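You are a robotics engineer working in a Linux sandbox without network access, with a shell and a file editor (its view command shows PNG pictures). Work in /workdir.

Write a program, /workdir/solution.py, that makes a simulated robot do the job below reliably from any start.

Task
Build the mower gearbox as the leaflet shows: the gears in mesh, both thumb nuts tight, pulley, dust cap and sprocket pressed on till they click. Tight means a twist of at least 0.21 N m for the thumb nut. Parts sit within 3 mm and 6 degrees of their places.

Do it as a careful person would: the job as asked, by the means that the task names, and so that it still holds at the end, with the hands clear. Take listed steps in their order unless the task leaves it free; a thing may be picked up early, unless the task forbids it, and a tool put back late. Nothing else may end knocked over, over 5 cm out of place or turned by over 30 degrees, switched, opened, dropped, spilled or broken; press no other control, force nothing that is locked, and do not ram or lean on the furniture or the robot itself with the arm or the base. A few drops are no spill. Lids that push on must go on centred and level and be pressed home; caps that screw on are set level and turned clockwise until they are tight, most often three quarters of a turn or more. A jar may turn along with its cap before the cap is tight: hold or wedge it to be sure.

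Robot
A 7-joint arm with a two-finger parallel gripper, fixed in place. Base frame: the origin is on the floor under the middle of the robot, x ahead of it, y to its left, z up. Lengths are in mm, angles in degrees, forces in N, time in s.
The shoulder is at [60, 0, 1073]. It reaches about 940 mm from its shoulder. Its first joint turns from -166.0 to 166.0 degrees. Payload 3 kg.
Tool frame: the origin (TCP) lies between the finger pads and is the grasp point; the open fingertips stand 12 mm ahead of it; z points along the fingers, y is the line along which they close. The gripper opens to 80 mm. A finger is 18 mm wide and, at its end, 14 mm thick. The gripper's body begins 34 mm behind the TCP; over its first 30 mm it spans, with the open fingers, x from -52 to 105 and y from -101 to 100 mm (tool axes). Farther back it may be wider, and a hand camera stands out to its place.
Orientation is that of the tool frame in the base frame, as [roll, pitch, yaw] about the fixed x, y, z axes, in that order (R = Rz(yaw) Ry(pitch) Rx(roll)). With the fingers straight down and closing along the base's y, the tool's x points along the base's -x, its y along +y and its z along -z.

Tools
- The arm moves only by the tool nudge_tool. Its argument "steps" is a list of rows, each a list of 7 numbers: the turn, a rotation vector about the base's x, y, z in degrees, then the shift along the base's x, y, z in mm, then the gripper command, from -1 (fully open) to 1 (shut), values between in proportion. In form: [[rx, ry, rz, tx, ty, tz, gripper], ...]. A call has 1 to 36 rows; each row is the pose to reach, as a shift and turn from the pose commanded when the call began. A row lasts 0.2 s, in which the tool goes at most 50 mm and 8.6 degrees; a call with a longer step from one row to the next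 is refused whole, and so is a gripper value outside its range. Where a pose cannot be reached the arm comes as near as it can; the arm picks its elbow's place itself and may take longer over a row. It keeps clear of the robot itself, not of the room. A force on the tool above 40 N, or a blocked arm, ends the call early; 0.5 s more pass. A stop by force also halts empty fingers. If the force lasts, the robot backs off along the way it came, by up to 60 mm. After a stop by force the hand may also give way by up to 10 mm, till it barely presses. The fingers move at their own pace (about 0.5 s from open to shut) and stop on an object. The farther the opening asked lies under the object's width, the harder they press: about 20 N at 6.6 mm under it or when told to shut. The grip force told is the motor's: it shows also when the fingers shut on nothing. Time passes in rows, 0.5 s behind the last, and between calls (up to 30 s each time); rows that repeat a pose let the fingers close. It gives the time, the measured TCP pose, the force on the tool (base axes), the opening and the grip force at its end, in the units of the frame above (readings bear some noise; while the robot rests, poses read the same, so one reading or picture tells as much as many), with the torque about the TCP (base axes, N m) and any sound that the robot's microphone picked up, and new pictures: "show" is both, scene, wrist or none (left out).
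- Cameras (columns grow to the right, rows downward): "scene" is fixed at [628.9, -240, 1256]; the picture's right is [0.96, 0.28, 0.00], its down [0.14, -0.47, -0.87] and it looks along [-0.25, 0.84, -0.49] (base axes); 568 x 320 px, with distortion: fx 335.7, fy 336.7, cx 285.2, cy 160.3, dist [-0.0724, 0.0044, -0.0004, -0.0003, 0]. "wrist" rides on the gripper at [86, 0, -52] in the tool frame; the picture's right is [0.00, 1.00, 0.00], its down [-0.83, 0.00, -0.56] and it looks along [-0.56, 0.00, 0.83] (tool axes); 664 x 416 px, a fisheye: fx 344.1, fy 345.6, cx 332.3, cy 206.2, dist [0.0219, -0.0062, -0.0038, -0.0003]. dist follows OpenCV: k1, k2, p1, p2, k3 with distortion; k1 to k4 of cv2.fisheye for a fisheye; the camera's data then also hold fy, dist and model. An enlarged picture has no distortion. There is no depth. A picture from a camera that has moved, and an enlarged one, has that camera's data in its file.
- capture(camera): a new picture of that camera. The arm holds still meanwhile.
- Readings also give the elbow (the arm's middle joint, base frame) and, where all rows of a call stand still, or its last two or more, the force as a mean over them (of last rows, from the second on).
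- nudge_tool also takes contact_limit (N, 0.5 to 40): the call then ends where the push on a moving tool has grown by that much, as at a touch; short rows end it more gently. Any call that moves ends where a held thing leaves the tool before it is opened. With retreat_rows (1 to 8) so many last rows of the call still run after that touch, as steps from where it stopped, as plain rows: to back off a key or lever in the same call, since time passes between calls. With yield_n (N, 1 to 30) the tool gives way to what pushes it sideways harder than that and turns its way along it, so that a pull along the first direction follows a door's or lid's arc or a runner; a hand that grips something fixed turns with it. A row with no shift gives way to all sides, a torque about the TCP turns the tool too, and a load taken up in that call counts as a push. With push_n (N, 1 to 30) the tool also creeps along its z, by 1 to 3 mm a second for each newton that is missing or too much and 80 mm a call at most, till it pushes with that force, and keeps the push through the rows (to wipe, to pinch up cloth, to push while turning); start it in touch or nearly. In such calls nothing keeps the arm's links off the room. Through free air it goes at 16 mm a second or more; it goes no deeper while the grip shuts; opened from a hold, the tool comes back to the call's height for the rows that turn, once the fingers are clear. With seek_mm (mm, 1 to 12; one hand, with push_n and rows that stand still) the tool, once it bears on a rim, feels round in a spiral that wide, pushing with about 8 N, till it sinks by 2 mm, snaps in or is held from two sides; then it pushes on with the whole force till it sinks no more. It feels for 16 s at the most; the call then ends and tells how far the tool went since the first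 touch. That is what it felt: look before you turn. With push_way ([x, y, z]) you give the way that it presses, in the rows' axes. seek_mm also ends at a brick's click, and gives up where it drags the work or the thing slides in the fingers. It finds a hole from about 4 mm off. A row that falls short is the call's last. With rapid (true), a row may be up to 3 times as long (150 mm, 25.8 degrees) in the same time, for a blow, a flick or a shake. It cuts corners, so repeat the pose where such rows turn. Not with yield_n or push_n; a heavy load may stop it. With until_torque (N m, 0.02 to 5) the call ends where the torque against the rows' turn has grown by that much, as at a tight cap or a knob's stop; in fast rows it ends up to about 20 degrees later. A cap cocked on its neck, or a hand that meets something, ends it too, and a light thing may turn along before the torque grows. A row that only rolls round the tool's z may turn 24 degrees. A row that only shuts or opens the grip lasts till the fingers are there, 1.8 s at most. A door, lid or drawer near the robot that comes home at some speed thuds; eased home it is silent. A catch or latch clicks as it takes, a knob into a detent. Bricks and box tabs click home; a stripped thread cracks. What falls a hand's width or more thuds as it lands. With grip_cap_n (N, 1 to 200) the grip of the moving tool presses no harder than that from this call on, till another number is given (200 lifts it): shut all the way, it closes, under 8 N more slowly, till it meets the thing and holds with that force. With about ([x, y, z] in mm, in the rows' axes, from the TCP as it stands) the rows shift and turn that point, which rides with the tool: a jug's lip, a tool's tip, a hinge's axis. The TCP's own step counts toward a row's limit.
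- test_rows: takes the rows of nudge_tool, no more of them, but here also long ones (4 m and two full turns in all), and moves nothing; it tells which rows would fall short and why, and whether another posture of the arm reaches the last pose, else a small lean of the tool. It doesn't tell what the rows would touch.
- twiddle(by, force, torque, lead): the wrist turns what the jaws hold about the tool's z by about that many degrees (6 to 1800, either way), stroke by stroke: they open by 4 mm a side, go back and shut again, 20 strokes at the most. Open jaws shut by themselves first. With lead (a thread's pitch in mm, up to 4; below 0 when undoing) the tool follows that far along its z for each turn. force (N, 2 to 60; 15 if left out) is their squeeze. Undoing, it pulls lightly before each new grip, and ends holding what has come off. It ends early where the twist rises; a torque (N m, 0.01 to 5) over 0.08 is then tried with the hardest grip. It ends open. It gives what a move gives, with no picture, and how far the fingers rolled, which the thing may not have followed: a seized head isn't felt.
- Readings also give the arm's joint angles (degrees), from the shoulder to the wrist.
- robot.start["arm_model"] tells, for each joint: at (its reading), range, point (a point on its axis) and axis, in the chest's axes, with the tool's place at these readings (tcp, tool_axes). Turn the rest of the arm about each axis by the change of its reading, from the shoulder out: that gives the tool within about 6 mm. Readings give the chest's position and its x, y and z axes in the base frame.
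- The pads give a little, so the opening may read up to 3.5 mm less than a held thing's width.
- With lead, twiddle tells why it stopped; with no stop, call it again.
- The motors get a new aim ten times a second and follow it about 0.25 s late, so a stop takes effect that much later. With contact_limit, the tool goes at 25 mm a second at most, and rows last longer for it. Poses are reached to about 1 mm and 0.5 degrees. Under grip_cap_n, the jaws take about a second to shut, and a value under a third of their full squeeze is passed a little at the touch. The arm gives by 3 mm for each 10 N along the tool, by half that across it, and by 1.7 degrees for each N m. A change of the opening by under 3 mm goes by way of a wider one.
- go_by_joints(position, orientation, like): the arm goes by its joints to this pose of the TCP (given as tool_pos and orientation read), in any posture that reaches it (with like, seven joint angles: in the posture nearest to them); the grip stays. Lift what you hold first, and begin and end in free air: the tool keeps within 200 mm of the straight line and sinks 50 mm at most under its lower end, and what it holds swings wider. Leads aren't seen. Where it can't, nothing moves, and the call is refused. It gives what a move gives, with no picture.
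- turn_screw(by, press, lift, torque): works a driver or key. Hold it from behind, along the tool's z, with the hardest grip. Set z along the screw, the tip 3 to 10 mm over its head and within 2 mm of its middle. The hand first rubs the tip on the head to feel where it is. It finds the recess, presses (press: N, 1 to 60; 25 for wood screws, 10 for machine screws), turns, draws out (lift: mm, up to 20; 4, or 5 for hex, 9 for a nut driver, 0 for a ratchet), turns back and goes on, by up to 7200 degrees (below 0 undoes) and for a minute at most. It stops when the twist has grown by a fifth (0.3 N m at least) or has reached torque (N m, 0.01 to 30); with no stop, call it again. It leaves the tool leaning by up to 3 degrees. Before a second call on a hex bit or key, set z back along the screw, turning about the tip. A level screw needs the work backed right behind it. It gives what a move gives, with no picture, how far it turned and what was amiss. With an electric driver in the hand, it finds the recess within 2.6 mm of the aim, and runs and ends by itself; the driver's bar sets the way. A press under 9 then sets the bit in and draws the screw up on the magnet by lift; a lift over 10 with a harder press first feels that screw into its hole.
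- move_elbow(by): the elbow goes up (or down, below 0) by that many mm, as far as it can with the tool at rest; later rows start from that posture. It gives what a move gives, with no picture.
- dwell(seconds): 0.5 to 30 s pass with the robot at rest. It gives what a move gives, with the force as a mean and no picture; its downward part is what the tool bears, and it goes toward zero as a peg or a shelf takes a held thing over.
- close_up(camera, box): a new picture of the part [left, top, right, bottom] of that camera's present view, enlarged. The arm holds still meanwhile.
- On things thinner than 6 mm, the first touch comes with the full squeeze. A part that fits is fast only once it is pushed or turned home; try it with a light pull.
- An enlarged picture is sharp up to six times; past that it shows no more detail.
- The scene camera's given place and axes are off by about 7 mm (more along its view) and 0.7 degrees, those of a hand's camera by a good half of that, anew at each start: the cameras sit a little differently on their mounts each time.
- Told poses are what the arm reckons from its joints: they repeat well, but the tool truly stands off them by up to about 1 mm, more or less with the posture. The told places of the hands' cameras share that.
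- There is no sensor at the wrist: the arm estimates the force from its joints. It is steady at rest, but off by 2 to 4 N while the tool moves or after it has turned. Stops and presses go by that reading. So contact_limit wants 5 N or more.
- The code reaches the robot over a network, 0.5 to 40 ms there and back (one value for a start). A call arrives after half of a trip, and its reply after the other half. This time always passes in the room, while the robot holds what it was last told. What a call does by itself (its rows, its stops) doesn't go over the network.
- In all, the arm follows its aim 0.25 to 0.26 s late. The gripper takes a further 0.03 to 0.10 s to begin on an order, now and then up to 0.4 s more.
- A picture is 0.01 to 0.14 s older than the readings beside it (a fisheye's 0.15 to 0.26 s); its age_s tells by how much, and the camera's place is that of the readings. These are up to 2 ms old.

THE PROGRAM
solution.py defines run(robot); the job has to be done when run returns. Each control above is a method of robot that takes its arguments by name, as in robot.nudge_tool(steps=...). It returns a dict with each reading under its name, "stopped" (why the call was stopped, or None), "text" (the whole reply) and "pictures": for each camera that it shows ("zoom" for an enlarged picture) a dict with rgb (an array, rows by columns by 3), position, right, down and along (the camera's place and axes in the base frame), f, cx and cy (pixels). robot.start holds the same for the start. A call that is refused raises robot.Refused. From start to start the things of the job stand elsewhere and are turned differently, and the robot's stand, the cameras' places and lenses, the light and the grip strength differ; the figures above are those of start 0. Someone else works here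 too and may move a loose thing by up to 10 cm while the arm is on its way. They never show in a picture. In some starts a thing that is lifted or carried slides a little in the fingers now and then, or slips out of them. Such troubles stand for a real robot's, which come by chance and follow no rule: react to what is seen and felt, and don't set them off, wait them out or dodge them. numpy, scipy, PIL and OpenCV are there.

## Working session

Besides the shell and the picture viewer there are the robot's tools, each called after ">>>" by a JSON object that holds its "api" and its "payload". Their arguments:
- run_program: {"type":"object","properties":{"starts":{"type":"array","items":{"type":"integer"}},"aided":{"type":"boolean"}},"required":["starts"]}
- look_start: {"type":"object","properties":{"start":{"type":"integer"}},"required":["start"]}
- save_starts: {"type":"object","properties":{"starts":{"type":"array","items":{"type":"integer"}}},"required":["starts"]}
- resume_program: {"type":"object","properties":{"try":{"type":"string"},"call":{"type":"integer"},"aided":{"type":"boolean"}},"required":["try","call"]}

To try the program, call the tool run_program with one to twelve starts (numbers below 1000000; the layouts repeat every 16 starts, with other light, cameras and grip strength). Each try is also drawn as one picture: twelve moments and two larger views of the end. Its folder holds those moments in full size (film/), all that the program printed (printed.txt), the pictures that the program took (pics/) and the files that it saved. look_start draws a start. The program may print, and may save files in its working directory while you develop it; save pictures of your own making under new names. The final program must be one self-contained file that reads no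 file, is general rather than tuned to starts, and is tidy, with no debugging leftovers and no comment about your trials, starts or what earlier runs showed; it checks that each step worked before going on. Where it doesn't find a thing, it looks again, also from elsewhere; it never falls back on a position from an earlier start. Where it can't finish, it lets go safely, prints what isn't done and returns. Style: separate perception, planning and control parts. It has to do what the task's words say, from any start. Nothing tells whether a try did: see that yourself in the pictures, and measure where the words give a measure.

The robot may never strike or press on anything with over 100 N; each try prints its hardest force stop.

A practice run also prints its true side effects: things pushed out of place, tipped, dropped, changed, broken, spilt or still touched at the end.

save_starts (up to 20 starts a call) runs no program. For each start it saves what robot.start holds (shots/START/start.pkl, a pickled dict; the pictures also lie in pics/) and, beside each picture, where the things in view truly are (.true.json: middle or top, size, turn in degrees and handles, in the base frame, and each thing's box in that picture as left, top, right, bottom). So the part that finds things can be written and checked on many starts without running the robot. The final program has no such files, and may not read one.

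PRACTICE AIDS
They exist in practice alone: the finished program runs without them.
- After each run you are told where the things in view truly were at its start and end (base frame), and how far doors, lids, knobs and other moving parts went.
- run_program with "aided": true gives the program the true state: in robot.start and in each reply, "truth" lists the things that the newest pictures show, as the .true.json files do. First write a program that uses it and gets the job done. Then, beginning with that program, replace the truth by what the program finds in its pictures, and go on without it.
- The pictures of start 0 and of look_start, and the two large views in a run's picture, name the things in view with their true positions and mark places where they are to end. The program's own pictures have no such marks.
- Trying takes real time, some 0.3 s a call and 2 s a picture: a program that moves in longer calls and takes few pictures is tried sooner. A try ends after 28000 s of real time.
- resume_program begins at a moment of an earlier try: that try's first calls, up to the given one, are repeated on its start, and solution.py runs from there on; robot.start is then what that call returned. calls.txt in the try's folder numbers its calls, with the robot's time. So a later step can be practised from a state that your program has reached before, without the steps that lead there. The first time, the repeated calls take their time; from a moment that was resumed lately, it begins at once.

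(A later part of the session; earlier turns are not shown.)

```bash
cd /workdir; cat src/c1_views.py src/c2_edges.py src/c4_survey.py
```

```text
# =============================================================================
# Perception
# =============================================================================

def ramp(value, low, high):
    return np.clip((value - low) / (high - low), 0, 1)


def tones_of(rgb):
    """Log brightness, and the logs of red and of blue over green."""
    mixing = np.float32([[1 / 3, 1, 0], [1 / 3, -1, -1], [1 / 3, 0, 1]])
    return (np.log(rgb.reshape(-1, 3) + np.float32(12)) @ mixing).reshape(rgb.shape)


def lookup(image, pixels):
    """The image's values at these pixels (any shape, column and row last); zero outside."""
    flat = np.asarray(pixels, np.float32).reshape(-1, 2)
    padded = np.pad(flat, ((0, -len(flat) % 512), (0, 0))).reshape(-1, 512, 2)
    values = cv2.remap(image, padded, None, cv2.INTER_LINEAR)
    return values.reshape(-1, *image.shape[2:])[:len(flat)].reshape(np.shape(pixels)[:-1] + image.shape[2:])


@dataclass
class View:
    """A picture without distortion, its camera's pose, and the fingers that stand in it."""

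    rgb: np.ndarray
    camera: np.ndarray
    lens: np.ndarray
    fingers: list = field(default_factory=list)

    @classmethod
    def of(cls, picture, fingers=()):
        axes = Rotation.from_matrix(np.array([picture["right"], picture["down"], picture["along"]]).T).as_matrix()
        lens = np.array([[picture["f"], 0, picture["cx"]], [0, picture["f"], picture["cy"]], [0, 0, 1]])
        return cls(np.ascontiguousarray(picture["rgb"]), pose_of(axes, picture["position"]), lens, list(fingers))

    @property
    def eye(self):
        return self.camera[:3, 3]

    def project(self, points):
        rays = self.lens @ self.camera[:3, :3].T @ (np.reshape(points, (-1, 3)) - self.eye).T
        return (rays[:2] / np.maximum(rays[2], 1e-3)).T.reshape(np.shape(points)[:-1] + (2,))

    def covers(self, points, border=2):
        pixels = self.project(points)
        return ((pixels >= border) & (pixels < np.array(self.rgb.shape[1::-1]) - 1 - border)).all(-1)

    def shows(self, points, blockers=()):
        return self.covers(points) & ~hidden(points, self.eye, [*self.fingers, *blockers])

    def tones(self, pixels, blur):
        """The tones at these pixels, of the picture blurred by so many pixels."""
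        blur, flat = max(blur, 0.6), pixels.reshape(-1, 2)
        limit = np.array(self.rgb.shape[1::-1])
        low = np.clip([flat[:, 0].min() - 3 * blur, flat[:, 1].min() - 3 * blur], 0, limit - 2).astype(int)
        high = np.clip([flat[:, 0].max() + 3 * blur + 2, flat[:, 1].max() + 3 * blur + 2], low + 2, limit).astype(int)
        part = cv2.GaussianBlur(self.rgb[low[1]:high[1], low[0]:high[0]].astype(np.float32), (0, 0), blur)
        return tones_of(lookup(part, pixels - low))

    def grain_at(self, point):
        """The size of a pixel at a point."""
        return (point - self.eye) @ self.camera[:3, 2] / self.lens[0, 0]


def timber_and_paint(view):
    """How much each pixel looks like the wooden board, and like the green castings."""
    _, red, blue = np.moveaxis(tones_of(view.rgb), -1, 0)
    timber = ramp(red - blue, 0.15, 0.35) * ramp(red, -0.03, 0.03)
    paint = ramp(-red, 0.15, 0.3) * ramp(-blue, 0.08, 0.2)
    return np.dstack([timber, paint])


def bench_pattern(points):
    """The weights of timber and paint that speak for the bench, at points of the bench frame."""
    x, y = points[..., 0], points[..., 1]
    base, bridge = (abs(x) < 127) & (abs(y) < 41), (abs(x) < 115) & (abs(y - BRIDGE_REST[1]) < 20)
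    board, around = (abs(x) < 360) & (abs(y + 50) < 155), (abs(x) < 400) & (abs(y + 50) < 195)
    timber = np.select([base | bridge, board, around], [-1, 1, -1], 0)
    paint = np.select([base, bridge, around], [6, 3, -1], 0)
    return np.stack([timber, paint], -1).astype(np.float32)


def find_bench(views, heights):
    """The bench frame to about 15 mm from the colours of board and base, and how sure that is (0 to 1)."""
    pitch, span = 10.0, 1400.0
    masks = [timber_and_paint(view) for view in views]

    def colours_at(points):
        seen = sum(view.covers(points) for view in views)
        return sum(lookup(mask, view.project(points)) for view, mask in zip(views, masks)) / np.maximum(seen, 1)[..., None]

    def grid(half, step):
        axis = np.arange(-half, half + 1, step)
        return np.stack([*np.meshgrid(axis, axis), np.zeros((len(axis),) * 2)], -1)

    def frame_of(x, y, z, heading):
        return pose_of(turn(heading * UP), (x, y, z))

    best, guess = -np.inf, None
    for height in heights:
        plan = colours_at(grid(span, pitch) + height * UP).astype(np.float32)
        for heading in np.arange(0, 360, 6) * DEG:
            match = cv2.matchTemplate(plan, bench_pattern(grid(480, pitch) @ turn(heading * UP)), cv2.TM_CCORR)
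            _, value, _, corner = cv2.minMaxLoc(match)
            if value > best:
                best, guess = value, np.array([*(np.array(corner) * pitch - span + 480), height, heading])
    probes = grid(400, 7.0).reshape(-1, 3)
    probes, weights = probes[bench_pattern(probes).any(1)], bench_pattern(probes)[bench_pattern(probes).any(1)]
    probes[weights[:, 1] > 0, 2] = 15

    def agreement(state):
        return (colours_at(carry(frame_of(*state), probes)) * weights).sum() / weights.clip(0).sum()

    moves = np.vstack([np.zeros(4), np.eye(4), -np.eye(4)]) * [1, 1, 1, 0.004]
    for step in np.repeat([8, 4, 2, 1], 8):
        guess = max(guess + step * moves, key=agreement)
    return frame_of(*guess), agreement(guess)



TONE_WEIGHTS = np.float32([1, 2.2, 2.2])


@dataclass
class Matches:
    """Outline points in sight, the way across the edge at each, how far off an edge lies and how clear it is."""

    points: np.ndarray
    across: np.ndarray
    offset: np.ndarray
    clarity: np.ndarray
    grain: float

    def support(self, tolerance=0.35):
        return self.clarity * np.exp(-0.5 * (self.offset / max(tolerance, self.grain)) ** 2)


def match_edges(view, outline, pose, reach, blockers=()):
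    """Looks up to `reach` to both sides of the outline for an edge that runs the same way."""
    points, along, in_sight = outline.seen_from(carry(inverse(pose), view.eye)[None])
    points, along = carry(pose, points[0]), along @ pose[:3, :3].T
    rays = unit(points - view.eye)
    keep = in_sight[0] & (np.linalg.norm(np.cross(rays, along), axis=1) > 0.3)
    keep[keep] = view.shows(points[keep], blockers)
    points, across = points[keep], unit(np.cross(rays, along)[keep])
    grain = abs(view.grain_at(pose[:3, 3]))
    if not keep.any():
        return Matches(points, across, np.zeros(0), np.zeros(0), grain)
    step = max(0.7 * grain, reach / 7)
    offsets = np.arange(-9, 10) * step
    pixels = view.project(points)
    outward, onward = (np.float32(view.project(points + step * way) - pixels)
                       for way in (across, 1.5 * np.cross(across, rays[keep])))
    samples = np.float32(pixels)[:, None] + outward[:, None] * np.arange(-9, 10, dtype=np.float32)[:, None]
    tones = view.tones(np.stack([samples + k * onward[:, None] for k in (-1, 0, 1)]), 0.6 * step / grain)
    mean = (tones[0] + tones[1] + tones[2]) / 3
    rise, drift = (mean[:, 2:] - mean[:, :-2]) ** 2 @ TONE_WEIGHTS, (tones[2] - tones[0])[:, 1:-1] ** 2 @ TONE_WEIGHTS
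    strength = np.sqrt(np.maximum(rise - drift, 0))
    before, middle, after = strength[:, :-2], strength[:, 1:-1], strength[:, 2:]
    clarity = (middle > before) * (middle >= after) * middle ** 2 / (middle ** 2 + 0.05 ** 2)
    places = offsets[2:-2] + step * 0.5 * (after - before) / np.maximum(2 * middle - before - after, 1e-6)
    best = np.argmax(clarity * np.sqrt(middle) * np.exp(-2 * (offsets[2:-2] / reach) ** 2), axis=1)
    rows = np.arange(len(points))
    return Matches(points, across, places[rows, best].clip(-10 * step, 10 * step), clarity[rows, best], grain)


def fit_outline(views, outline, pose, reaches, centre, slack=(20, 20, 20, 0.5, 0.5, 0.5), blockers=()):
    """The pose at which the outline lies best on the pictures' edges.

    `slack` is how far the given pose may be off along, and about, its own axes through `centre`.
    """
    stiffness = np.diag(1 / np.square(slack))
    moved = np.zeros(6)
    for reach in reaches:
        found = [match_edges(view, outline, pose, reach, blockers) for view in views]
        points = carry(inverse(pose), np.vstack([m.points for m in found])) - centre
        across = np.vstack([m.across for m in found]) @ pose[:3, :3]
        offset, clarity = np.hstack([m.offset for m in found]), np.hstack([m.clarity for m in found])
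        rows, change = np.c_[across, np.cross(points, across)], np.zeros(6)
        for width in (reach / 2, reach / 3, reach / 4):
            weighted = rows.T * clarity / (1 + ((offset - rows @ change) / width) ** 2) ** 2
            change = np.linalg.solve(weighted @ rows + stiffness, weighted @ offset - stiffness @ moved)
        moved += change
        pose = pose @ shifted(turned(np.eye(4), change[3:], centre), change[:3])
    return pose


def edge_support(views, outline, pose, blockers=()):
    """The share of the outline in sight that lies on edges, and the length in sight per picture.

    The directions of the edges count about alike, so that a straight line does not pass for a part.
    """
    hits, counts = [], []
    for view in views:
        found = match_edges(view, outline, pose, 0.9, blockers)
        groups = (heading_of(found.across @ view.camera[:3, :3]) % np.pi * 6 / np.pi).astype(int) % 6
        hits.append(np.bincount(groups, found.support(), 6))
        counts.append(np.bincount(groups, minlength=6))
    hits, counts = np.array(hits), np.array(counts)
    weights = np.minimum(counts, counts.mean(1, keepdims=True) * 0.6)
    share = (hits / np.maximum(counts, 1) * weights).sum() / max(weights.sum(), 12)
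    return share, weights.sum() / 0.6 * outline.pitch / len(views)


class Patch:
    """What a view shows round a point, as maps of how near an edge of each direction lies."""

    DIRECTIONS = 8

    def __init__(self, view, centre, radius, grain):
        self.view, self.centre, self.grain = view, centre, grain
        self.depth = np.linalg.norm(centre - view.eye)
        ray = unit(centre - view.eye)
        right = unit(np.cross(view.camera[:3, 1], ray))
        self.axes = np.array([right, np.cross(ray, right), ray])
        self.half = int(radius / grain) + 2
        steps = np.arange(-2 * self.half, 2 * self.half + 1) * grain / 2
        plane = centre + steps[:, None] * self.axes[0] + steps[:, None, None] * self.axes[1]
        tones = view.tones(view.project(plane), 0.3 * grain / view.grain_at(centre))
        dx, dy = (cv2.Sobel(tones, -1, *order, scale=1 / 4) for order in ((1, 0), (0, 1)))
        cosine, sine = (dx * dx - dy * dy) @ TONE_WEIGHTS, 2 * (dx * dy) @ TONE_WEIGHTS
        square, block = np.hypot(cosine, sine) + 1e-9, np.ones((3, 3))
        strength = np.sqrt(square)
        clarity = strength / (strength + 0.08) * ramp(strength / cv2.dilate(strength, block), 0.5, 0.9)
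        clarity *= cv2.erode(np.float32(view.covers(plane)), block, iterations=2)
        angles = np.arange(self.DIRECTIONS, dtype=np.float32) * 2 * np.pi / self.DIRECTIONS
        maps = [clarity * np.maximum((cosine * np.cos(angle) + sine * np.sin(angle)) / square, 0) ** 2 for angle in angles]
        maps = np.array([cv2.GaussianBlur(cv2.dilate(one, block), (0, 0), 1)[::2, ::2] for one in maps])
        self.maps = maps - 0.5 * maps.mean(0)

    def cells(self, points):
        """Where points fall, in cells from the middle."""
        rays = (points - self.view.eye) @ self.axes.T
        return rays[..., :2] / rays[..., 2:] * self.depth / self.grain

    def agreement(self, outline, poses, shifts):
        """For each pose and each shift of it: how well the outline in sight lies on edges."""
        points, along, in_sight = outline.seen_from(carry(inverse(poses), self.view.eye))
        points = carry(poses, points)
        cells = self.cells(points)
        way = self.cells(points + along @ np.swapaxes(poses[:, :3, :3], 1, 2)) - cells
        in_sight &= np.linalg.norm(way, axis=-1) * self.grain > 0.3
        bins = np.round((heading_of(way) / np.pi + 0.5) * self.DIRECTIONS).astype(int) % self.DIRECTIONS
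        slid = np.round(self.cells(self.centre + shifts)).astype(int)
        span = np.abs(slid).max()
        windows = np.lib.stride_tricks.sliding_window_view(
            np.pad(self.maps, ((0, 0), (span, span), (span, span))), (2 * span + 1,) * 2, (1, 2))
        cells = np.clip(np.round(cells).astype(int) + self.half, 0, 2 * self.half)
        sums = [windows[b[s], c[s, 1], c[s, 0]].sum(0) / (s.sum() + 10) for b, c, s in zip(bins, cells, in_sight)]
        return np.array(sums)[:, slid[:, 1] + span, slid[:, 0] + span]


def shift_grid(spread, step, heights=(0,)):
    axis = np.arange(-int(spread / step), int(spread / step) + 1) * step
    shifts = np.stack(np.meshgrid(axis, axis, heights), -1).reshape(-1, 3)
    return shifts[np.hypot(shifts[:, 0], shifts[:, 1]) <= spread + step / 2]


def search_outline(views, outline, poses, shifts, centre, size, grain):
    """Each pose with the shift that suits it best, and how well that suits."""
    radius = size + np.linalg.norm(shifts, axis=1).max() + np.ptp(poses[:, 2, 3]) / 4
    patches = [Patch(view, centre, radius, grain) for view in views]
    best, merit = [], []
    for some in np.array_split(poses, len(poses) // 100 + 1):
        total = sum(patch.agreement(outline, some, shifts) for patch in patches) / len(patches)
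        best.append(shifted(some, shifts[total.argmax(1)]))
        merit.append(total.max(1))
    return np.concatenate(best), np.concatenate(merit)


def calibrate(views, bench, spread):
    """From views of the gearbox's base: the hand camera's true pose in its told one, and the bench frame."""
    headings = bench @ pose_of(turn(np.outer(np.arange(-5, 6) * DEG, UP)))
    centre = carry(bench, BASE_TOP * UP)
    starts = []
    for view in views:
        poses, merit = search_outline([view], BASE_ROUGH, headings, shift_grid(spread, 1.5), centre, 135, 1.8)
        starts.append(fit_outline([view], BASE_FINE, poses[merit.argmax()], (3, 3, 2, 2, 1.2), BASE_TOP * UP,
                                  (5, 5, 5, 0.01, 0.01, 0.02)))

    def unpack(state):
        return (pose_of(turn(state[:3] / 300), state[3:6]),
                turned(shifted(bench, state[6:9]), UP * state[9] / 100, centre))

    def misses(state):
        mount, frame = unpack(state)
        gaps = [weight * np.sum(normals * carry(inverse(view.camera @ mount) @ frame, points), axis=1)
                for view, points, normals, weight in planes]
        return np.hstack([*gaps, state[:6] / 20])

    state = np.zeros(10)
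    for reach in (1.5, 1.0):
        planes = []
        for view, pose in zip(views, starts):
            m = match_edges(view, BASE_FINE, pose, reach)
            rays = m.points + m.offset[:, None] * m.across - view.eye
            normals = unit(np.cross(rays, np.cross(m.across, rays))) @ view.camera[:3, :3]
            planes.append((view, carry(inverse(pose), m.points), normals, m.support(0.6)))
        state = optimize.least_squares(misses, state).x
        state = optimize.least_squares(misses, state, loss="cauchy", f_scale=0.4).x
        mount, frame = unpack(state)
        starts = [view.camera @ inverse(view.camera @ mount) @ frame for view in views]
    return unpack(state)


def plan_grid(x, y, pitch, z=0.0):
    """Points of a level grid, in rows along x."""
    xs, ys = np.meshgrid(np.arange(x[0], x[1] + 1, pitch), np.arange(y[0], y[1] + 1, pitch))
    return np.stack([xs, ys, np.full(xs.shape, z)], -1).astype(float)


def placed_grid(pose, grid):
    return grid @ pose[:3, :3].T + pose[:3, 3]


class Palette:
    """Tells colours apart on a scale that runs from the table's hue to the board's, whatever the cast."""

    COLOURS = ("brass", "yellow", "red", "grey", "green", "paper")

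    def __init__(self, views, bench):
        def hue_at(x, z):
            points = carry(bench, np.vstack([plan_grid(x, (-190, 90), 8, z).reshape(-1, 3) * (side, 1, 1)
                                             for side in (-1, 1)]))
            return np.median(np.vstack([view.tones(view.project(points), 1.5)[view.shows(points)]
                                        for view in views]), axis=0)[1:]

        self.table = hue_at((380, 460), TABLE_Z)
        span = hue_at((160, 340), 0) - self.table
        self.scale = np.array([span, (-span[1], span[0])]) / (span @ span)

    def shares(self, view, points):
        """How much the picture shows each of the colours at these points."""
        hue = view.tones(view.project(points), 1.5)[..., 1:]
        warm, purple = np.moveaxis((hue - self.table) @ self.scale.T, -1, 0)
        tinted = ramp(purple, 0.07, 0.17) * ramp(-purple, -1.0, -0.8)
        return np.stack([ramp(warm, 1.3, 1.6) * ramp(-abs(purple + 0.1), -0.7, -0.5),
                         ramp(warm, 1.6, 2.0) * ramp(-purple, 0.6, 0.9),
                         ramp(purple, 1.0, 1.4),
                         tinted * ramp(-warm, -0.5, -0.25),
                         ramp(-purple, 0.3, 0.6) * ramp(-warm, -1.2, -0.9),
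                         tinted], -1)

    def plan(self, views, points):
        """The colours at these points, as the mean over the views that show them."""
        total, count = np.zeros(points.shape[:-1] + (len(self.COLOURS),)), np.zeros(points.shape[:-1])
        for view in views:
            seen = view.covers(points)
            seen[seen] = view.shows(points[seen])
            if seen.any():
                total[seen] += self.shares(view, points[seen])
                count += seen
        return dict(zip(self.COLOURS, np.moveaxis(total / np.maximum(count, 1)[..., None], -1, 0)))

    def likeness(self, views, part):
        """The share of the part's surface that shows in the part's own colour."""
        points = carry(part.pose, (part.kind.skin[::3] - part.kind.middle) * 0.85 + part.kind.middle)
        return self.plan(views, points)[part.kind.colour].mean()


def find_leaflet(views, bench, palette):
    """The pose of the middle of the leaflet's foot, or None where it does not stand by the board."""
    pitch, half = 4.0, 240
    grid = plan_grid((-700, 700), (-100, 560), pitch, TABLE_Z)
    paper = palette.plan(views, placed_grid(bench, grid))["paper"] * (grid[..., 1] > 110)
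    best, found = 0.25, None
    for heading in np.arange(-30, 31) * DEG:
        x, y, _ = np.moveaxis(plan_grid((-half, half), (-half, half), pitch) @ turn(heading * UP), -1, 0)
        inside = (abs(x) < LEAFLET_WIDTH / 2) & (y > 0) & (y < 28)
        before = (abs(x) < LEAFLET_WIDTH / 2 + 24) & (abs(y) < 28) & ~inside
        pattern = inside / inside.sum() - before / before.sum()
        _, value, _, (column, row) = cv2.minMaxLoc(cv2.matchTemplate(np.float32(paper), np.float32(pattern), cv2.TM_CCORR))
        if value > best:
            best, found = value, bench @ pose_of(turn(heading * UP), grid[row, column] + (half, half, 0))
    return found


def belt_end(views, bench, palette):
    """The sign of x at the end of the base that bears the yellow label."""
    grid = plan_grid((-100, 100), (-40, 40), 2.0, 8)
    colours = palette.plan(views, placed_grid(bench, grid))
    return 1.0 if ((colours["yellow"] + colours["brass"]) * grid[..., 0] * (abs(grid[..., 1]) > 22)).sum() > 0 else -1.0


def colour_spots(views, scene, palette, colours):
    """The places where loose parts of these colours may lie, strongest first, each as (colour, place)."""
    pitch = 3.0
    grid = plan_grid(*WORK_AREA, pitch)
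    points = placed_grid(scene.bench, grid)
    points[..., 2] = scene.floor_under(points) + 12
    shares = palette.plan(views, points)
    shares["grey"] *= ramp(grid[..., 1], TABLE_EDGE_Y - 9, TABLE_EDGE_Y + 9)
    weights = np.where(points[..., 2] > scene.bench[2, 3] + 19, 0.5, 1)
    spots = []
    for colour in colours:
        explained = np.min([solid.distance(points - 10 * UP) for solid in scene.fixed_things(colour)], axis=0) < 9
        blur = {"yellow": 14, "green": 40}.get(colour, 7) / pitch
        density = ndimage.gaussian_filter(shares[colour] * weights * ~explained, blur)
        peaks = (density == ndimage.maximum_filter(density, 9)) & (density > 0.12)
        spots += [(value, colour, place) for value, place in zip(density[peaks], points[peaks])]
    return [spot[1:] for spot in sorted(spots, key=lambda spot: -spot[0])]


def best_views(views, place, radius, count=3):
    """A few views that show a place whole, sharply and from different sides."""
    corners = place + radius * np.vstack([np.eye(3), -np.eye(3)[:2]])
    rated = [(view.shows(corners).mean() ** 3 / view.grain_at(place), view) for view in views if view.covers(place)]
    chosen = []
    while rated and len(chosen) < count:
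        rated.sort(key=lambda pair: pair[0] * min(
            [angle_between(pair[1].eye - place, view.eye - place) for view in chosen] + [0.6]))
        chosen.append(rated.pop()[1])
    return chosen


def recognise(views, scene, palette, kinds, near, axes=None):
    """The part, of one of these kinds, that best explains what the views show near a place; or None."""
    floors, screens = scene.floors_at(near), scene.screens(near)
    found = [find_part(views, kind, near, 6 + 0.6 * kind.size, floors, screens, axes) for kind in kinds]
    found = [part for part in found if part and part.plausible
             and not part.overlaps(screens) and palette.likeness(views, part) > 0.2]
    return max(found, key=lambda part: part.evidence, default=None)


def find_loose_parts(views, scene, palette, spots):
    """The missing parts that the views show at these spots."""
    wanted, found = scene.missing(), []
    for axes, allowance in ((np.array([UP, -UP]), 40), (None, 14)):
        for colour, place in spots:
            sure = [part for part in found if part.support > 0.6]
            kinds = [kind for kind in STOCK
                     if kind.colour == colour and sum(part.kind is kind for part in sure) < wanted.count(kind)]
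            explained = any(part.kind.colour == colour and part.distance(place) < 8 for part in sure + scene.loose)
            some = best_views(views, place, 90 if BRIDGE in kinds else 30) if kinds and allowance and not explained else []
            if len(some) > 1:
                allowance -= 1
                part = recognise(some, scene, palette, kinds, place, axes)
                found = best_of(found + [part] * bool(part), wanted, scene.loose)
    return found


def best_of(parts, wanted, known):
    """The best attested of these parts that do not overlap and are not more than are wanted."""
    kept = []
    for part in sorted(parts, key=lambda part: -part.evidence):
        spare = sum(other.kind is part.kind for other in kept) < wanted.count(part.kind)
        if spare and not any(part.overlaps(other.solids) or other.overlaps(part.solids) for other in kept + known
                             if np.linalg.norm(part.middle - other.middle) < part.kind.size + other.kind.size):
            kept.append(part)
    return kept
```

```bash
cd /workdir; cat src/c5_scene.py src/d0_order.py src/d1_kin.py src/d2_paths.py src/d3_grasps.py
```

```text
@dataclass
class Scene:
    """What is known of the work place: the bench frame, the leaflet, and the loose and the fitted parts."""

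    bench: np.ndarray
    leaflet: np.ndarray = None
    loose: list = field(default_factory=list)
    fitted: list = field(default_factory=list)

    def place(self, x, y, z):
        """A pose on the bench, with the bench's axes."""
        return self.bench @ pose_of(position=(x, y, z))

    def missing(self):
        """The kinds of the parts that are not accounted for, with repeats."""
        known = [part.kind for part in self.loose + self.fitted]
        return [kind for kind, count in STOCK.items() for _ in range(count - known.count(kind))]

    def floor_under(self, points):
        """How high the table, the fixtures and the fitted parts stand at these places."""
        above = points * (1, 1, 0) + 2000 * UP
        heights = np.full(points.shape[:-1], self.bench[2, 3] + TABLE_Z)
        for solid in [solid.moved(self.bench) for solid in FIXTURES] + [s for part in self.fitted for s in part.solids]:
            enter, leave = solid.crossing(above, -UP)
            heights = np.where(enter < leave, np.maximum(heights, 2000 - enter), heights)
        return heights

    def floors_at(self, place):
        """The heights at which the lowest point of a loose part may lie near a place."""
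        levels = self.floor_under(place + shift_grid(30, 5))
        steps = np.arange(levels.min() - 2, levels.max() + 3, 2.0)
        gaps = levels - steps[:, None]
        return steps[((gaps > -3) & (gaps < 15)).mean(1) > 0.03]

    def fixed_things(self, colour):
        """The solids that show this colour though they are no loose part."""
        base = {"green": BASE_SOLIDS[:2], "grey": BASE_SOLIDS[2:]}.get(colour, [])
        solids = [solid.moved(self.bench) for solid in base + FENCES]
        solids += [solid for part in self.fitted if part.kind.colour == colour for solid in part.solids]
        return solids if self.leaflet is None else solids + [LEAFLET.moved(self.leaflet)]

    def blockers(self, without=None):
        """The base, the leaflet and all that is fitted."""
        solids = [solid.moved(self.bench) for solid in BASE_SOLIDS]
        solids += [solid for part in self.fitted if part is not without for solid in part.solids]
        return solids if self.leaflet is None else solids + [LEAFLET.moved(self.leaflet)]

    def screens(self, place, without=None):
        """All that may hide something at this place."""
        near = [part for part in self.loose if part is not without and part.distance(place) < 110]
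        return self.blockers(without) + [solid for part in near for solid in part.solids] + [BOARD.moved(self.bench)]

    def obstacles(self, without=None):
        solids = [solid.moved(self.bench) for solid in FIXTURES + FENCES] + [ROBOT_COLUMN] + self.blockers(without)
        return solids + [solid for part in self.loose if part is not without for solid in part.solids]

# =============================================================================
# Planning
# =============================================================================

@dataclass(eq=False)
class Seat:
    """Where a part belongs: its foot's x and z in the bench frame, and the z at which it first meets its mate."""

    kind: Kind
    x: float
    z: float
    entry: float

    def __str__(self):
        return f"{self.kind.name} at {self.x:+.0f} mm along the base, {self.z:.0f} mm over the board"

    def mate(self, scene):
        """The outline and the pose of what the part goes on."""
        if self.kind in SHAFTS:
            return BUSH.fine, scene.place(self.x, 0, self.entry - BUSH.height)
        if self.entry == BASE_TOP:
            return BORE, scene.place(self.x, 0, BASE_TOP)
        return STUD if self.entry == STUD_TOP else SHAFT_END, scene.place(self.x, 0, self.entry)

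    def gap_of(self, scene, part):
        """How far over the seat a part stands on its mate; infinite where it stands elsewhere or askew."""
        pose = inverse(scene.place(self.x, 0, self.z)) @ part.pose
        if part.kind.ends_alike and pose[2, 2] < 0:
            pose = part.kind.posed(carry(pose, part.kind.middle), -pose[:3, 2])
        askew = angle_between(pose[:3, 2], UP) > 6 * DEG or (not part.kind.round and abs(pose[1, 0]) > 0.03)
        on_mate = np.linalg.norm(pose[:2, 3]) < 4 and -4 < pose[2, 3] < self.entry - self.z + 2
        return pose[2, 3] if on_mate and not askew else np.inf


def leaflet_order(belt_side):
    """The seats in the order of the leaflet's steps."""
    bores = [belt_side * x for x in BORE_XS[::-1]]
    return [*(Seat(BUSH, x, 12, BASE_TOP) for x in bores),
            *(Seat(kind, x, 14, 30) for kind, x in zip((PINION, DOUBLE, LARGE), bores)),
            *(Seat(PILLAR, x, BASE_TOP, STUD_TOP) for x in STUD_XS),
            Seat(BRIDGE, 0, 62, SHAFT_TOP),
            *(Seat(BUSH, x, 62, SHAFT_TOP) for x in bores),
            *(Seat(NUT, x, 72, STUD_TOP) for x in STUD_XS),
            *(Seat(kind, x, 83, SHAFT_TOP) for kind, x in zip((PULLEY, CAP, SPROCKET), bores))]


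def meshing_turn(part, neighbours):
    """The least turn about the vertical that puts an upright shaft's teeth between those of its neighbour."""
    for other in neighbours:
        if abs(np.linalg.norm((other.pose - part.pose)[:2, 3]) - BORE_XS[2]) < 8:
            for own, mate in itertools.product(part.kind.gears, other.kind.gears):
                if abs(own.z[0] - mate.z[0]) < 5:
                    toward = heading_of((part.pose - other.pose)[:3, 3])
                    lead = wrapped(heading_of(other.pose[:3, 0]) + mate.phase - toward, mate.period)
                    wanted = toward + np.pi - lead * mate.teeth / own.teeth + own.period / 2
                    return wrapped(wanted - own.phase - heading_of(part.pose[:3, 0]), own.period)
    return 0.0


def stood_on(tool, held, foot, axis=UP):
    """The pose nearest to `tool` in which the held part has its foot at a place and its axis that way."""
    part = tool @ held.pose
    return shifted(turned(tool, swing(part[:3, 2], axis), part[:3, 3]), foot - part[:3, 3])


def seating_pose(scene, seat, tool, held, foot):
    """The tool's pose with the held part on its seat: the bridge along the base, a gear in mesh."""
    goal = stood_on(tool, held, foot)
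    part = replace(held, pose=goal @ held.pose)
    if seat.kind is BRIDGE:
        return turned(goal, UP * wrapped(heading_of(scene.bench[:3, 0]) - heading_of(part.pose[:3, 0]), np.pi), foot)
    return turned(goal, UP * meshing_turn(part, scene.fitted), foot)


class Kinematics:
    """Where the arm's links are at given joint angles, and the angles for a pose of the tool."""

    REST = np.radians([0, 20, 0, 110, 0, 65, 0])
    STIFFNESS = np.array([0, 0, 1, 0, 0.1, 0, 0])
    MARGIN = np.radians([5, 5, 5, 6, 5, 6, 8])

    def __init__(self, start):
        model = start["arm_model"]
        chest = pose_of(np.array(start["chest axes"]).T, start["chest position"])
        self.at = np.radians(model["at"])
        self.low, self.high = np.radians(model["range"]).T + [self.MARGIN, -self.MARGIN]
        self.points = carry(chest, model["point"])
        self.axes = unit(np.array(model["axis"]) @ chest[:3, :3].T)
        self.tool = pose_of(Rotation.from_euler("xyz", start["orientation"], degrees=True).as_matrix(),
                            start["tool_pos"])
        self.shoulder = self.points[0]

    def forward(self, angles):
        """For rows of joint angles: the tool's poses, and a point on each joint's axis and that axis."""
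        chain, points, axes = np.tile(np.eye(4), (len(angles), 1, 1)), [], []
        for point, axis, angle in zip(self.points, self.axes, (angles - self.at).T):
            points.append(carry(chain, point))
            axes.append(chain[:, :3, :3] @ axis)
            rotation = turn(np.outer(angle, axis))
            chain = chain @ pose_of(rotation, point - rotation @ point)
        return chain @ self.tool, np.stack(points, 1), np.stack(axes, 1)

    def solve(self, poses, seed=None):
        """Elbow-up joint angles for each pose, and whether they reach it."""
        if seed is None:
            angles = np.tile(self.REST, (len(poses), 1))
            angles[:, 0] = heading_of(poses[:, :3, 3] - 150 * poses[:, :3, 2] - self.shoulder)
            middle = (self.low[6] + self.high[6]) / 2
            roll = angles[:, 0] - heading_of(poses[:, :3, 1]) + np.pi / 2
            angles[:, 6] = middle + wrapped(roll - middle)
        else:
            angles = np.array(np.broadcast_to(seed, (len(poses), 7)))
        for step in range(30):
            tool, points, axes = self.forward(angles)
            error = np.c_[(poses[:, :3, 3] - tool[:, :3, 3]) / 300,
                          turn_vector(poses[:, :3, :3] @ np.swapaxes(tool[:, :3, :3], 1, 2))]
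            jacobian = np.concatenate([np.cross(axes, tool[:, None, :3, 3] - points) / 300, axes], axis=2)
            pull = self.STIFFNESS * (self.REST - angles) * (0.3 if step < 18 and seed is None else 0)
            wanted = error - np.einsum("nji,nj->ni", jacobian, pull)
            pinned = (angles <= self.low) | (angles >= self.high)
            free = jacobian * np.where(pinned, 0.02 if step % 3 else 1, 1)[..., None]
            normal = np.swapaxes(free, 1, 2) @ jacobian + 2e-3 * np.eye(6)
            change = pull + (free @ np.linalg.solve(normal, wanted[..., None]))[..., 0]
            change /= np.maximum(1, np.abs(change).max(1, keepdims=True) / 0.4)
            angles = np.clip(angles + change, self.low, self.high)
        reached = (np.linalg.norm(error[:, :3], axis=1) < 1 / 300) & (np.linalg.norm(error[:, 3:], axis=1) < 0.3 * DEG)
        return angles, reached & (angles[:, 3] > 36 * DEG)



class Terrain:
    """How high things stand over each spot of the table, also with them grown sideways by some margins."""

    PITCH = 1.5
    AREA = ((-720, 720), (-600, 480))
    MARGINS = (0.7, 2.2, 4.5, 9.0, 18.0, 36.0, 66.0)
    GAP = 0.7

    def __init__(self, scene, without=None):
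        self.to_bench = inverse(scene.bench)
        self.corner = np.array(self.AREA)[:, 0]
        grid = plan_grid(*self.AREA, self.PITCH, 1000)
        heights = np.full(grid.shape[:2], TABLE_Z, np.float32)
        for solid in scene.obstacles(without):
            solid = solid.moved(self.to_bench)
            reach = (np.abs(solid.pose[:3, :3]) @ solid.half)[:2] + self.PITCH
            (left, top), (right, bottom) = (self._cells(solid.pose[:2, 3] + side * reach) for side in (-1, 1))
            window = np.s_[top:bottom + 1, left:right + 1]
            enter, leave = solid.crossing(grid[window], -UP)
            heights[window] = np.maximum(heights[window], np.where(enter < leave, 1000 - enter, TABLE_Z))
        self.maps, grown = [], 0
        for margin in self.MARGINS:
            cells = int(np.ceil(margin / self.PITCH)) - grown
            heights = cv2.dilate(heights, cv2.getStructuringElement(cv2.MORPH_ELLIPSE, (2 * cells + 1,) * 2))
            self.maps.append(heights)
            grown += cells

    def _cells(self, points):
        limit = np.ptp(self.AREA, axis=1) / self.PITCH
        return np.clip((points[..., :2] - self.corner) / self.PITCH + 0.5, 0, limit).astype(np.int32)

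    def headroom(self, points, level):
        """How far points lie over what stands within the margin of that level."""
        points = points @ self.to_bench[:3, :3].T + self.to_bench[:3, 3]
        cells = self._cells(points)
        return points[..., 2] - self.maps[level][cells[..., 1], cells[..., 0]]

    def room(self, poses, points, levels=5):
        """For each pose of a body: how many of the margins its points keep, 0 where they touch."""
        kept, left = np.zeros(len(poses), int), np.arange(len(poses))
        for level in range(levels):
            chunks = np.array_split(left, len(left) * len(points) // 200000 + 1)
            left = np.concatenate([chunk[(self.headroom(carry(poses[chunk], points), level) > self.GAP).all(-1)]
                                   for chunk in chunks])
            kept[left] += 1
        return kept


@lru_cache
def hand_points(opening, coarse=False):
    """Points on the hand and its fingers, in the tool frame."""
    body = [Solid(solid.pose, solid.half + 1.5, solid.round).skin(200 if coarse else 8) for solid in HAND_BODY]
    fingers = np.vstack([solid.skin(5) for solid in finger_solids(opening)])
    tips = fingers[fingers[:, 2] > FINGER_REACH - 1]
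    return np.vstack(body + ([tips] + [solid.skin(200) for solid in finger_solids(opening)] if coarse else [fingers]))


def postures(kinematics, terrain, poses, seed=None):
    """Joint angles for each pose, and how awkward they are: infinite where the arm cannot stand so."""
    angles, reached = kinematics.solve(poses, seed)
    joints = kinematics.forward(angles)[1]
    links = np.stack([joints[:, 5], carry(poses, -WRIST_BACK * UP), 0.7 * joints[:, 5] + 0.3 * joints[:, 3]], 1)
    clear = (terrain.headroom(links, -1) > 68).all(1)
    spare = np.minimum(angles - kinematics.low, kinematics.high - angles).min(1)
    awkward = 2 * ramp(-spare, -15 * DEG, 0) + 2 * ramp(-angles[:, 3], -55 * DEG, -36 * DEG)
    return angles, np.where(reached & clear, awkward + 0.1 * abs(angles[:, 6]), np.inf)


def plan_route(kinematics, terrain, start, angles, goal, goal_angles, body, lowest):
    """The lowest safe swing of the joints from over one pose to over another: both its ends, and the last angles."""
    floor = -terrain.to_bench[2, 3]
    inward = [-unit((pose[:3, 3] - kinematics.shoulder) * (1, 1, 0)) for pose in (start, goal)]
    for height, drawn_in in itertools.product(range(lowest, 400, 45), (0, 60, 140)):
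        ends = np.array([shifted(pose, UP * max(0, floor + height - pose[2, 3]) + way * drawn_in * is_far)
                         for pose, way, is_far in zip((start, goal), inward, np.array([angles, goal_angles])[:, 3] < 1.2)])
        solved, reached = kinematics.solve(ends, np.array([angles, goal_angles]))
        sweep = kinematics.forward(np.linspace(*solved, 4 + int(np.abs(solved[1] - solved[0]).max() / 0.06)))[0]
        leads = np.array([shifted(pose, share * (end[:3, 3] - pose[:3, 3]))
                          for pose, end in zip((start, goal), ends) for share in (0.25, 0.5, 0.75)])
        if (reached.all() and (terrain.headroom(carry(sweep, body[::2]), 4) > 22).all()
                and terrain.room(leads, body, 1).all()):
            return ends[0], ends[1], solved[1]
    return None


def plan_looks(kinematics, terrain, target, heading, slant, distance, body, unlike=None):
    """Poses (with joint angles) from which the camera sees a target, the nearest to the wanted view first."""
    turns, tips = (grid.ravel() * DEG for grid in np.meshgrid(np.arange(-180, 180, 20), (-20, -10, 0, 10, 20)))
    headings, slants = heading + turns, slant + tips
    eyes = target + distance * (level(headings) * np.sin(slants)[:, None] + UP * np.cos(slants)[:, None])
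    rotations = tool_rotation(headings, CAMERA_SLANT - VIEW_RISE - slants)
    poses = pose_of(rotations, eyes - rotations @ CAMERA_PLACE)
    angles, awkward = postures(kinematics, terrain, poses)
    cost = (abs(turns) + 3 * abs(tips)) / DEG / 30 + awkward
    cost[(terrain.headroom(carry(poses, body[::2]), 4) < 25).any(1)] = np.inf
    if unlike is not None:
        cost += 10 * (angle_between(eyes - target, unlike - target) < 25 * DEG)
    return [(poses[k], angles[k]) for k in np.argsort(cost)[:4] if np.isfinite(cost[k])]


@dataclass(eq=False)
class Grasp:
    """The tool's pose in a part's frame, the width held, the lean against the part's axis, and how poor a hold it is."""

    pose: np.ndarray
    width: float
    lean: float
    cost: float


@lru_cache
def grasps_of(kind):
    """All holds in which the pads bear well on one band of the part and nothing else touches it."""
    pad_middle, pad_half = np.array([0, 0, 3.0]), np.array([7.5, 1, 7.8])
    body = hand_points(0)[(hand_points(0)[:, 2] < -32) & (hand_points(0)[:, 2] > -90) & (abs(hand_points(0)[:, 1]) < 6)]
    grasps = []
    for (width, low, high), lean in itertools.product(kind.grips, np.arange(-180, 180, 5) if kind.round else [0]):
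        places = plan_grid((-12.5, 12.5) if lean else (0, 0), (low - 12, high + 12), 2.5 if lean else 1.5)
        poses = pose_of(tool_rotation(0.0, lean * DEG), places.reshape(-1, 3)[:, [0, 2, 1]])
        line = np.linspace(low + 0.5, high - 0.5, 30)[:, None] * UP
        borne = (abs(carry(inverse(poses), line) - pad_middle) < pad_half).all(-1)
        bearing = borne.mean(1) * (high - low - 1)
        poses, borne, bearing = (values[bearing > 3.5] for values in (poses, borne, bearing))
        finger = plan_grid((-11.5, 11.5), (-34, FINGER_REACH + 1.5), 2.3, width / 2 + 0.8).reshape(-1, 3)[:, [0, 2, 1]]
        clear = (kind.distance(carry(poses, finger)).min(1) > 0.3) & (kind.distance(carry(poses, body)).min(1) > 3)
        centres = borne @ line / borne.sum(1, keepdims=True)
        off_pad = np.linalg.norm(carry(poses, pad_middle) - centres, axis=1)
        costs = 8 / bearing + off_pad / 10 + abs(centres[:, 2] - kind.weight_z) / 40
        grasps += [Grasp(shifted(pose, aside * EX), width, lean * DEG, cost + abs(aside) / 12)
                   for pose, cost in zip(poses[clear], costs[clear]) for aside in ([0] if kind.round else range(-30, 31, 15))]
    return grasps


@lru_cache
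def releases_of(kind):
    """The tilts at which a part may be let go on a flat, each with the tilt at which it then comes to rest."""
    tilts = np.arange(181)
    height = kind.depth(UP * np.cos(tilts * DEG)[:, None]) + (kind.weight_z - kind.middle[2]) * np.cos(tilts * DEG)
    rests = tilts
    for _ in tilts:
        options = np.clip(rests + np.array([[0], [-1], [1]]), 0, 180)
        rests = options[height[options].argmin(0), tilts]
    return [(tilt * DEG, rests[tilt] * DEG) for tilt in range(0, 181, 5)
            if abs(tilt - rests[tilt]) <= 15 and rests[min(tilt + 14, 180)] <= rests[tilt]]


def spins_of(kind, step=10):
    """The turns about its axis after which a part looks the same to the fingers."""
    return pose_of(turn(np.outer(np.arange(0, 360, step if kind.round else 180) * DEG, UP)))


def approach_of(pose):
    """The steepest way out from a grasp that keeps the part between the fingers."""
    return unit(UP - pose[..., 2:3, 1] * pose[..., :3, 1])


@dataclass
class Stand:
    """A pose of the tool with its joint angles, its fingers' opening, and how cramped or awkward it is."""

    pose: np.ndarray
    angles: np.ndarray
    opening: float
    cost: float


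def find_stands(kinematics, terrain, poses, costs, groups, opening):
    """Of each group of poses the best one that the arm can take, cheapest first, as (index, stand)."""
    chosen = np.flatnonzero((poses[:, 2, 2] < -np.cos(70 * DEG)) & (abs(poses[:, 2, 1]) < np.sin(40 * DEG)))
    chosen = chosen[terrain.room(poses[chosen], hand_points(opening, True), 1) > 0]
    low = terrain.room(shifted(poses[chosen], -1.5 * UP), hand_points(opening, True), 2)
    total = costs[chosen] + np.choose(low, (1.5, 0.7, 0)) + 2 * abs(poses[chosen, 2, 1]) + 2 * (1 + poses[chosen, 2, 2])
    order = np.argsort(total)
    order = order[np.sort(np.unique(groups[chosen[order]], return_index=True)[1])][:400]
    chosen, total = chosen[order], total[order]
    rooms = [terrain.room(shifted(poses[chosen], rise * approach_of(poses[chosen])), hand_points(opening))
             for rise in (0, 20)]
    total = total + np.choose(np.minimum(*rooms), (np.inf, 3, 1.2, 0.5, 0.2, 0))
    chosen, total = chosen[np.isfinite(total)], total[np.isfinite(total)]
    if not len(chosen):
        return []
    angles, awkward = postures(kinematics, terrain, poses[chosen])
    total += awkward
    return [(chosen[k], Stand(poses[chosen[k]], angles[k], opening, total[k]))
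            for k in np.argsort(total) if np.isfinite(total[k])]


@dataclass
class Transfer:
    """How a part is taken and where it is put: on its seat or, with `resting`, down again to lie as that part."""

    grasp: Grasp
    pick: Stand
    place: Stand
    resting: Part = None

    @property
    def cost(self):
        return self.pick.cost + self.place.cost


class TransferPlanner:
    """Plans how one loose part gets to its seat, by way of other holds where it lies badly."""

    def __init__(self, kinematics, scene, part, seat):
        self.kinematics, self.scene, self.part, self.seat = kinematics, scene, part, seat
        self.terrain = Terrain(scene, without=part)
        self.seatings = {}

    def plan(self, part=None, stages=3):
        """The next transfer on the best way that takes at most so many more set-downs; or None."""
        part = part or self.part
        direct = self.direct(part)
        if not stages or (direct and direct.cost < 7):
            return direct
        return self.staged(part, stages) or direct

    def direct(self, part):
        """The best transfer straight to the seat, or None."""
        grasps = [grasp for grasp in grasps_of(part.kind) if abs(grasp.lean) <= 60 * DEG * (part.kind in SHAFTS)]
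        costs = [(grasp.lean != 0) + abs(grasp.lean) / DEG / 15 + (0 if grasp.lean else self._seating_cost(grasp))
                 for grasp in grasps]
        for grasp, pick in self._picks(part, grasps, costs)[:20]:
            if self.seating(grasp):
                pick.cost -= 0 if grasp.lean else self._seating_cost(grasp)
                return Transfer(grasp, pick, self.seating(grasp)[0])
        return None

    def seating(self, grasp):
        """The stands, best first, in which this grasp holds the part on its seat."""
        if grasp not in self.seatings:
            poses = self.seat @ spins_of(self.part.kind, 5) @ grasp.pose
            found = find_stands(self.kinematics, self.terrain, poses, np.zeros(len(poses)), np.arange(len(poses)),
                                grasp.width + 8)
            self.seatings[grasp] = [stand for _, stand in found]
        return self.seatings[grasp]

    def reach_down(self, height, width):
        """The best stand with the fingers straight down, this far apart, at a height over the seat; or None."""
        stands = self.seating(Grasp(pose_of(tool_rotation(0.0), height * UP), width, 0.0, 0.0))
        return stands[0] if stands else None

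    def _seating_cost(self, grasp):
        return min((stand.cost for stand in self.seating(grasp)), default=99)

    def _picks(self, part, grasps, costs):
        """The ways to take the part in these grasps, best first, as (grasp, stand)."""
        kind, found = part.kind, []
        frames = [kind.posed(part.middle, way * part.axis) for way in (1, -1)[:1 + kind.ends_alike]]
        frames = (np.array(frames if kind.round else [part.pose])[:, None] @ spins_of(kind)).reshape(-1, 4, 4)
        for width, (play, dearer) in itertools.product({grasp.width for grasp in grasps}, ((14, 0), (6, 1.2))):
            some = [k for k, grasp in enumerate(grasps) if grasp.width == width]
            poses = (frames @ np.array([grasps[k].pose for k in some])[:, None]).reshape(-1, 4, 4)
            priors = np.repeat([costs[k] + grasps[k].cost + dearer for k in some], len(frames))
            groups = np.add.outer([round(grasps[k].lean / DEG) * len(frames) for k in some], np.arange(len(frames)))
            found += [(grasps[some[index // len(frames)]], stand) for index, stand
                      in find_stands(self.kinematics, self.terrain, poses, priors, groups.ravel(), width + play)]
        return sorted(found, key=lambda pair: pair[1].cost)

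    def staged(self, part, stages=3):
        """The best transfer to a free spot from which the part can be taken better; with no `stages`, to any."""
        kind, options = part.kind, {}
        grasps = grasps_of(kind)
        poses, hand = np.array([grasp.pose for grasp in grasps]), hand_points(60, True)
        for (tilt, rest), side in itertools.product(releases_of(kind), (1, -1)):
            if rest < part.tilt - 20 * DEG or (stages in (0, 3) and rest < part.tilt + 25 * DEG):
                axis = turn(side * tilt * EY) @ UP
                lying = pose_of(turn(side * tilt * EY), UP * kind.depth(axis) - axis * kind.height / 2)
                lowest = (hand @ (lying @ poses)[:, 2, :3].T).min(0) + (lying @ poses)[:, 2, 3]
                costs = (8 * (rest > 0) + rest / DEG / 20 + abs(tilt - rest) / DEG / 6 + 2 * ramp(-lowest, -6, -2)
                         + 2 * (1 + (lying @ poses)[:, 2, 2]))
                for k in np.flatnonzero((lowest > 2) & ((lying @ poses)[:, 2, 2] < -0.4)):
                    if costs[k] < options.get(grasps[k], [np.inf])[0]:
                        options[grasps[k]] = costs[k], lying, side * rest
        tried = []
        for grasp, pick in self._picks(part, list(options), [option[0] for option in options.values()]):
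            if grasp.lean not in tried and len(tried) < 6:
                tried.append(grasp.lean)
                for place, resting in self._set_downs(kind, grasp, *options[grasp][1:])[:4]:
                    if not stages or self.plan(resting, stages - 1 if resting.tilt > 5 * DEG else 0):
                        return Transfer(grasp, pick, place, resting)
        return None

    def _set_downs(self, kind, grasp, lying, rest):
        """Stands, best first, that hold the part as `lying` on a free spot, each with how it comes to rest there."""
        spots, costs = free_spots(self.terrain, self.kinematics, kind.size + 12)
        spins = spins_of(kind, 15)
        frames = (pose_of(position=spots)[:, None] @ spins).reshape(-1, 4, 4)
        found = find_stands(self.kinematics, self.terrain, frames @ lying @ grasp.pose, np.repeat(costs, len(spins)),
                            np.arange(len(frames)), grasp.width + 14)
        axis = turn(rest * EY) @ UP
        return [(stand, Part(kind, frames[index] @ kind.posed(UP * kind.depth(axis), axis))) for index, stand in found]


def free_spots(terrain, kinematics, radius):
    """Places on the board or the table that are flat and free all round, and how cramped or far each is."""
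    grid = plan_grid((-480, 480), (-170, 80), 30).reshape(-1, 3)
    grid[:, 2] = np.where(BOARD.distance(grid) < 1, 0, TABLE_Z)
    spots = carry(inverse(terrain.to_bench), grid)

    def unevenness(reach):
        disc = np.vstack([circle(r, 8) for r in np.linspace(1, reach, 8)])
        return terrain.headroom(spots[:, None] + np.c_[disc, np.zeros(len(disc))], 1)

    flat = (abs(unevenness(radius)) < 1).all(1)
    costs = (6 * np.clip(-unevenness(110), 0, 30).mean(1) / 30 + 2 * (abs(unevenness(60)) > 1).mean(1)
             + abs(np.linalg.norm((spots - kinematics.shoulder)[:, :2], axis=1) - 530) / 150)
    best = np.flatnonzero(flat)[np.argsort(costs[flat])[:14]]
    return spots[best], costs[best]
```

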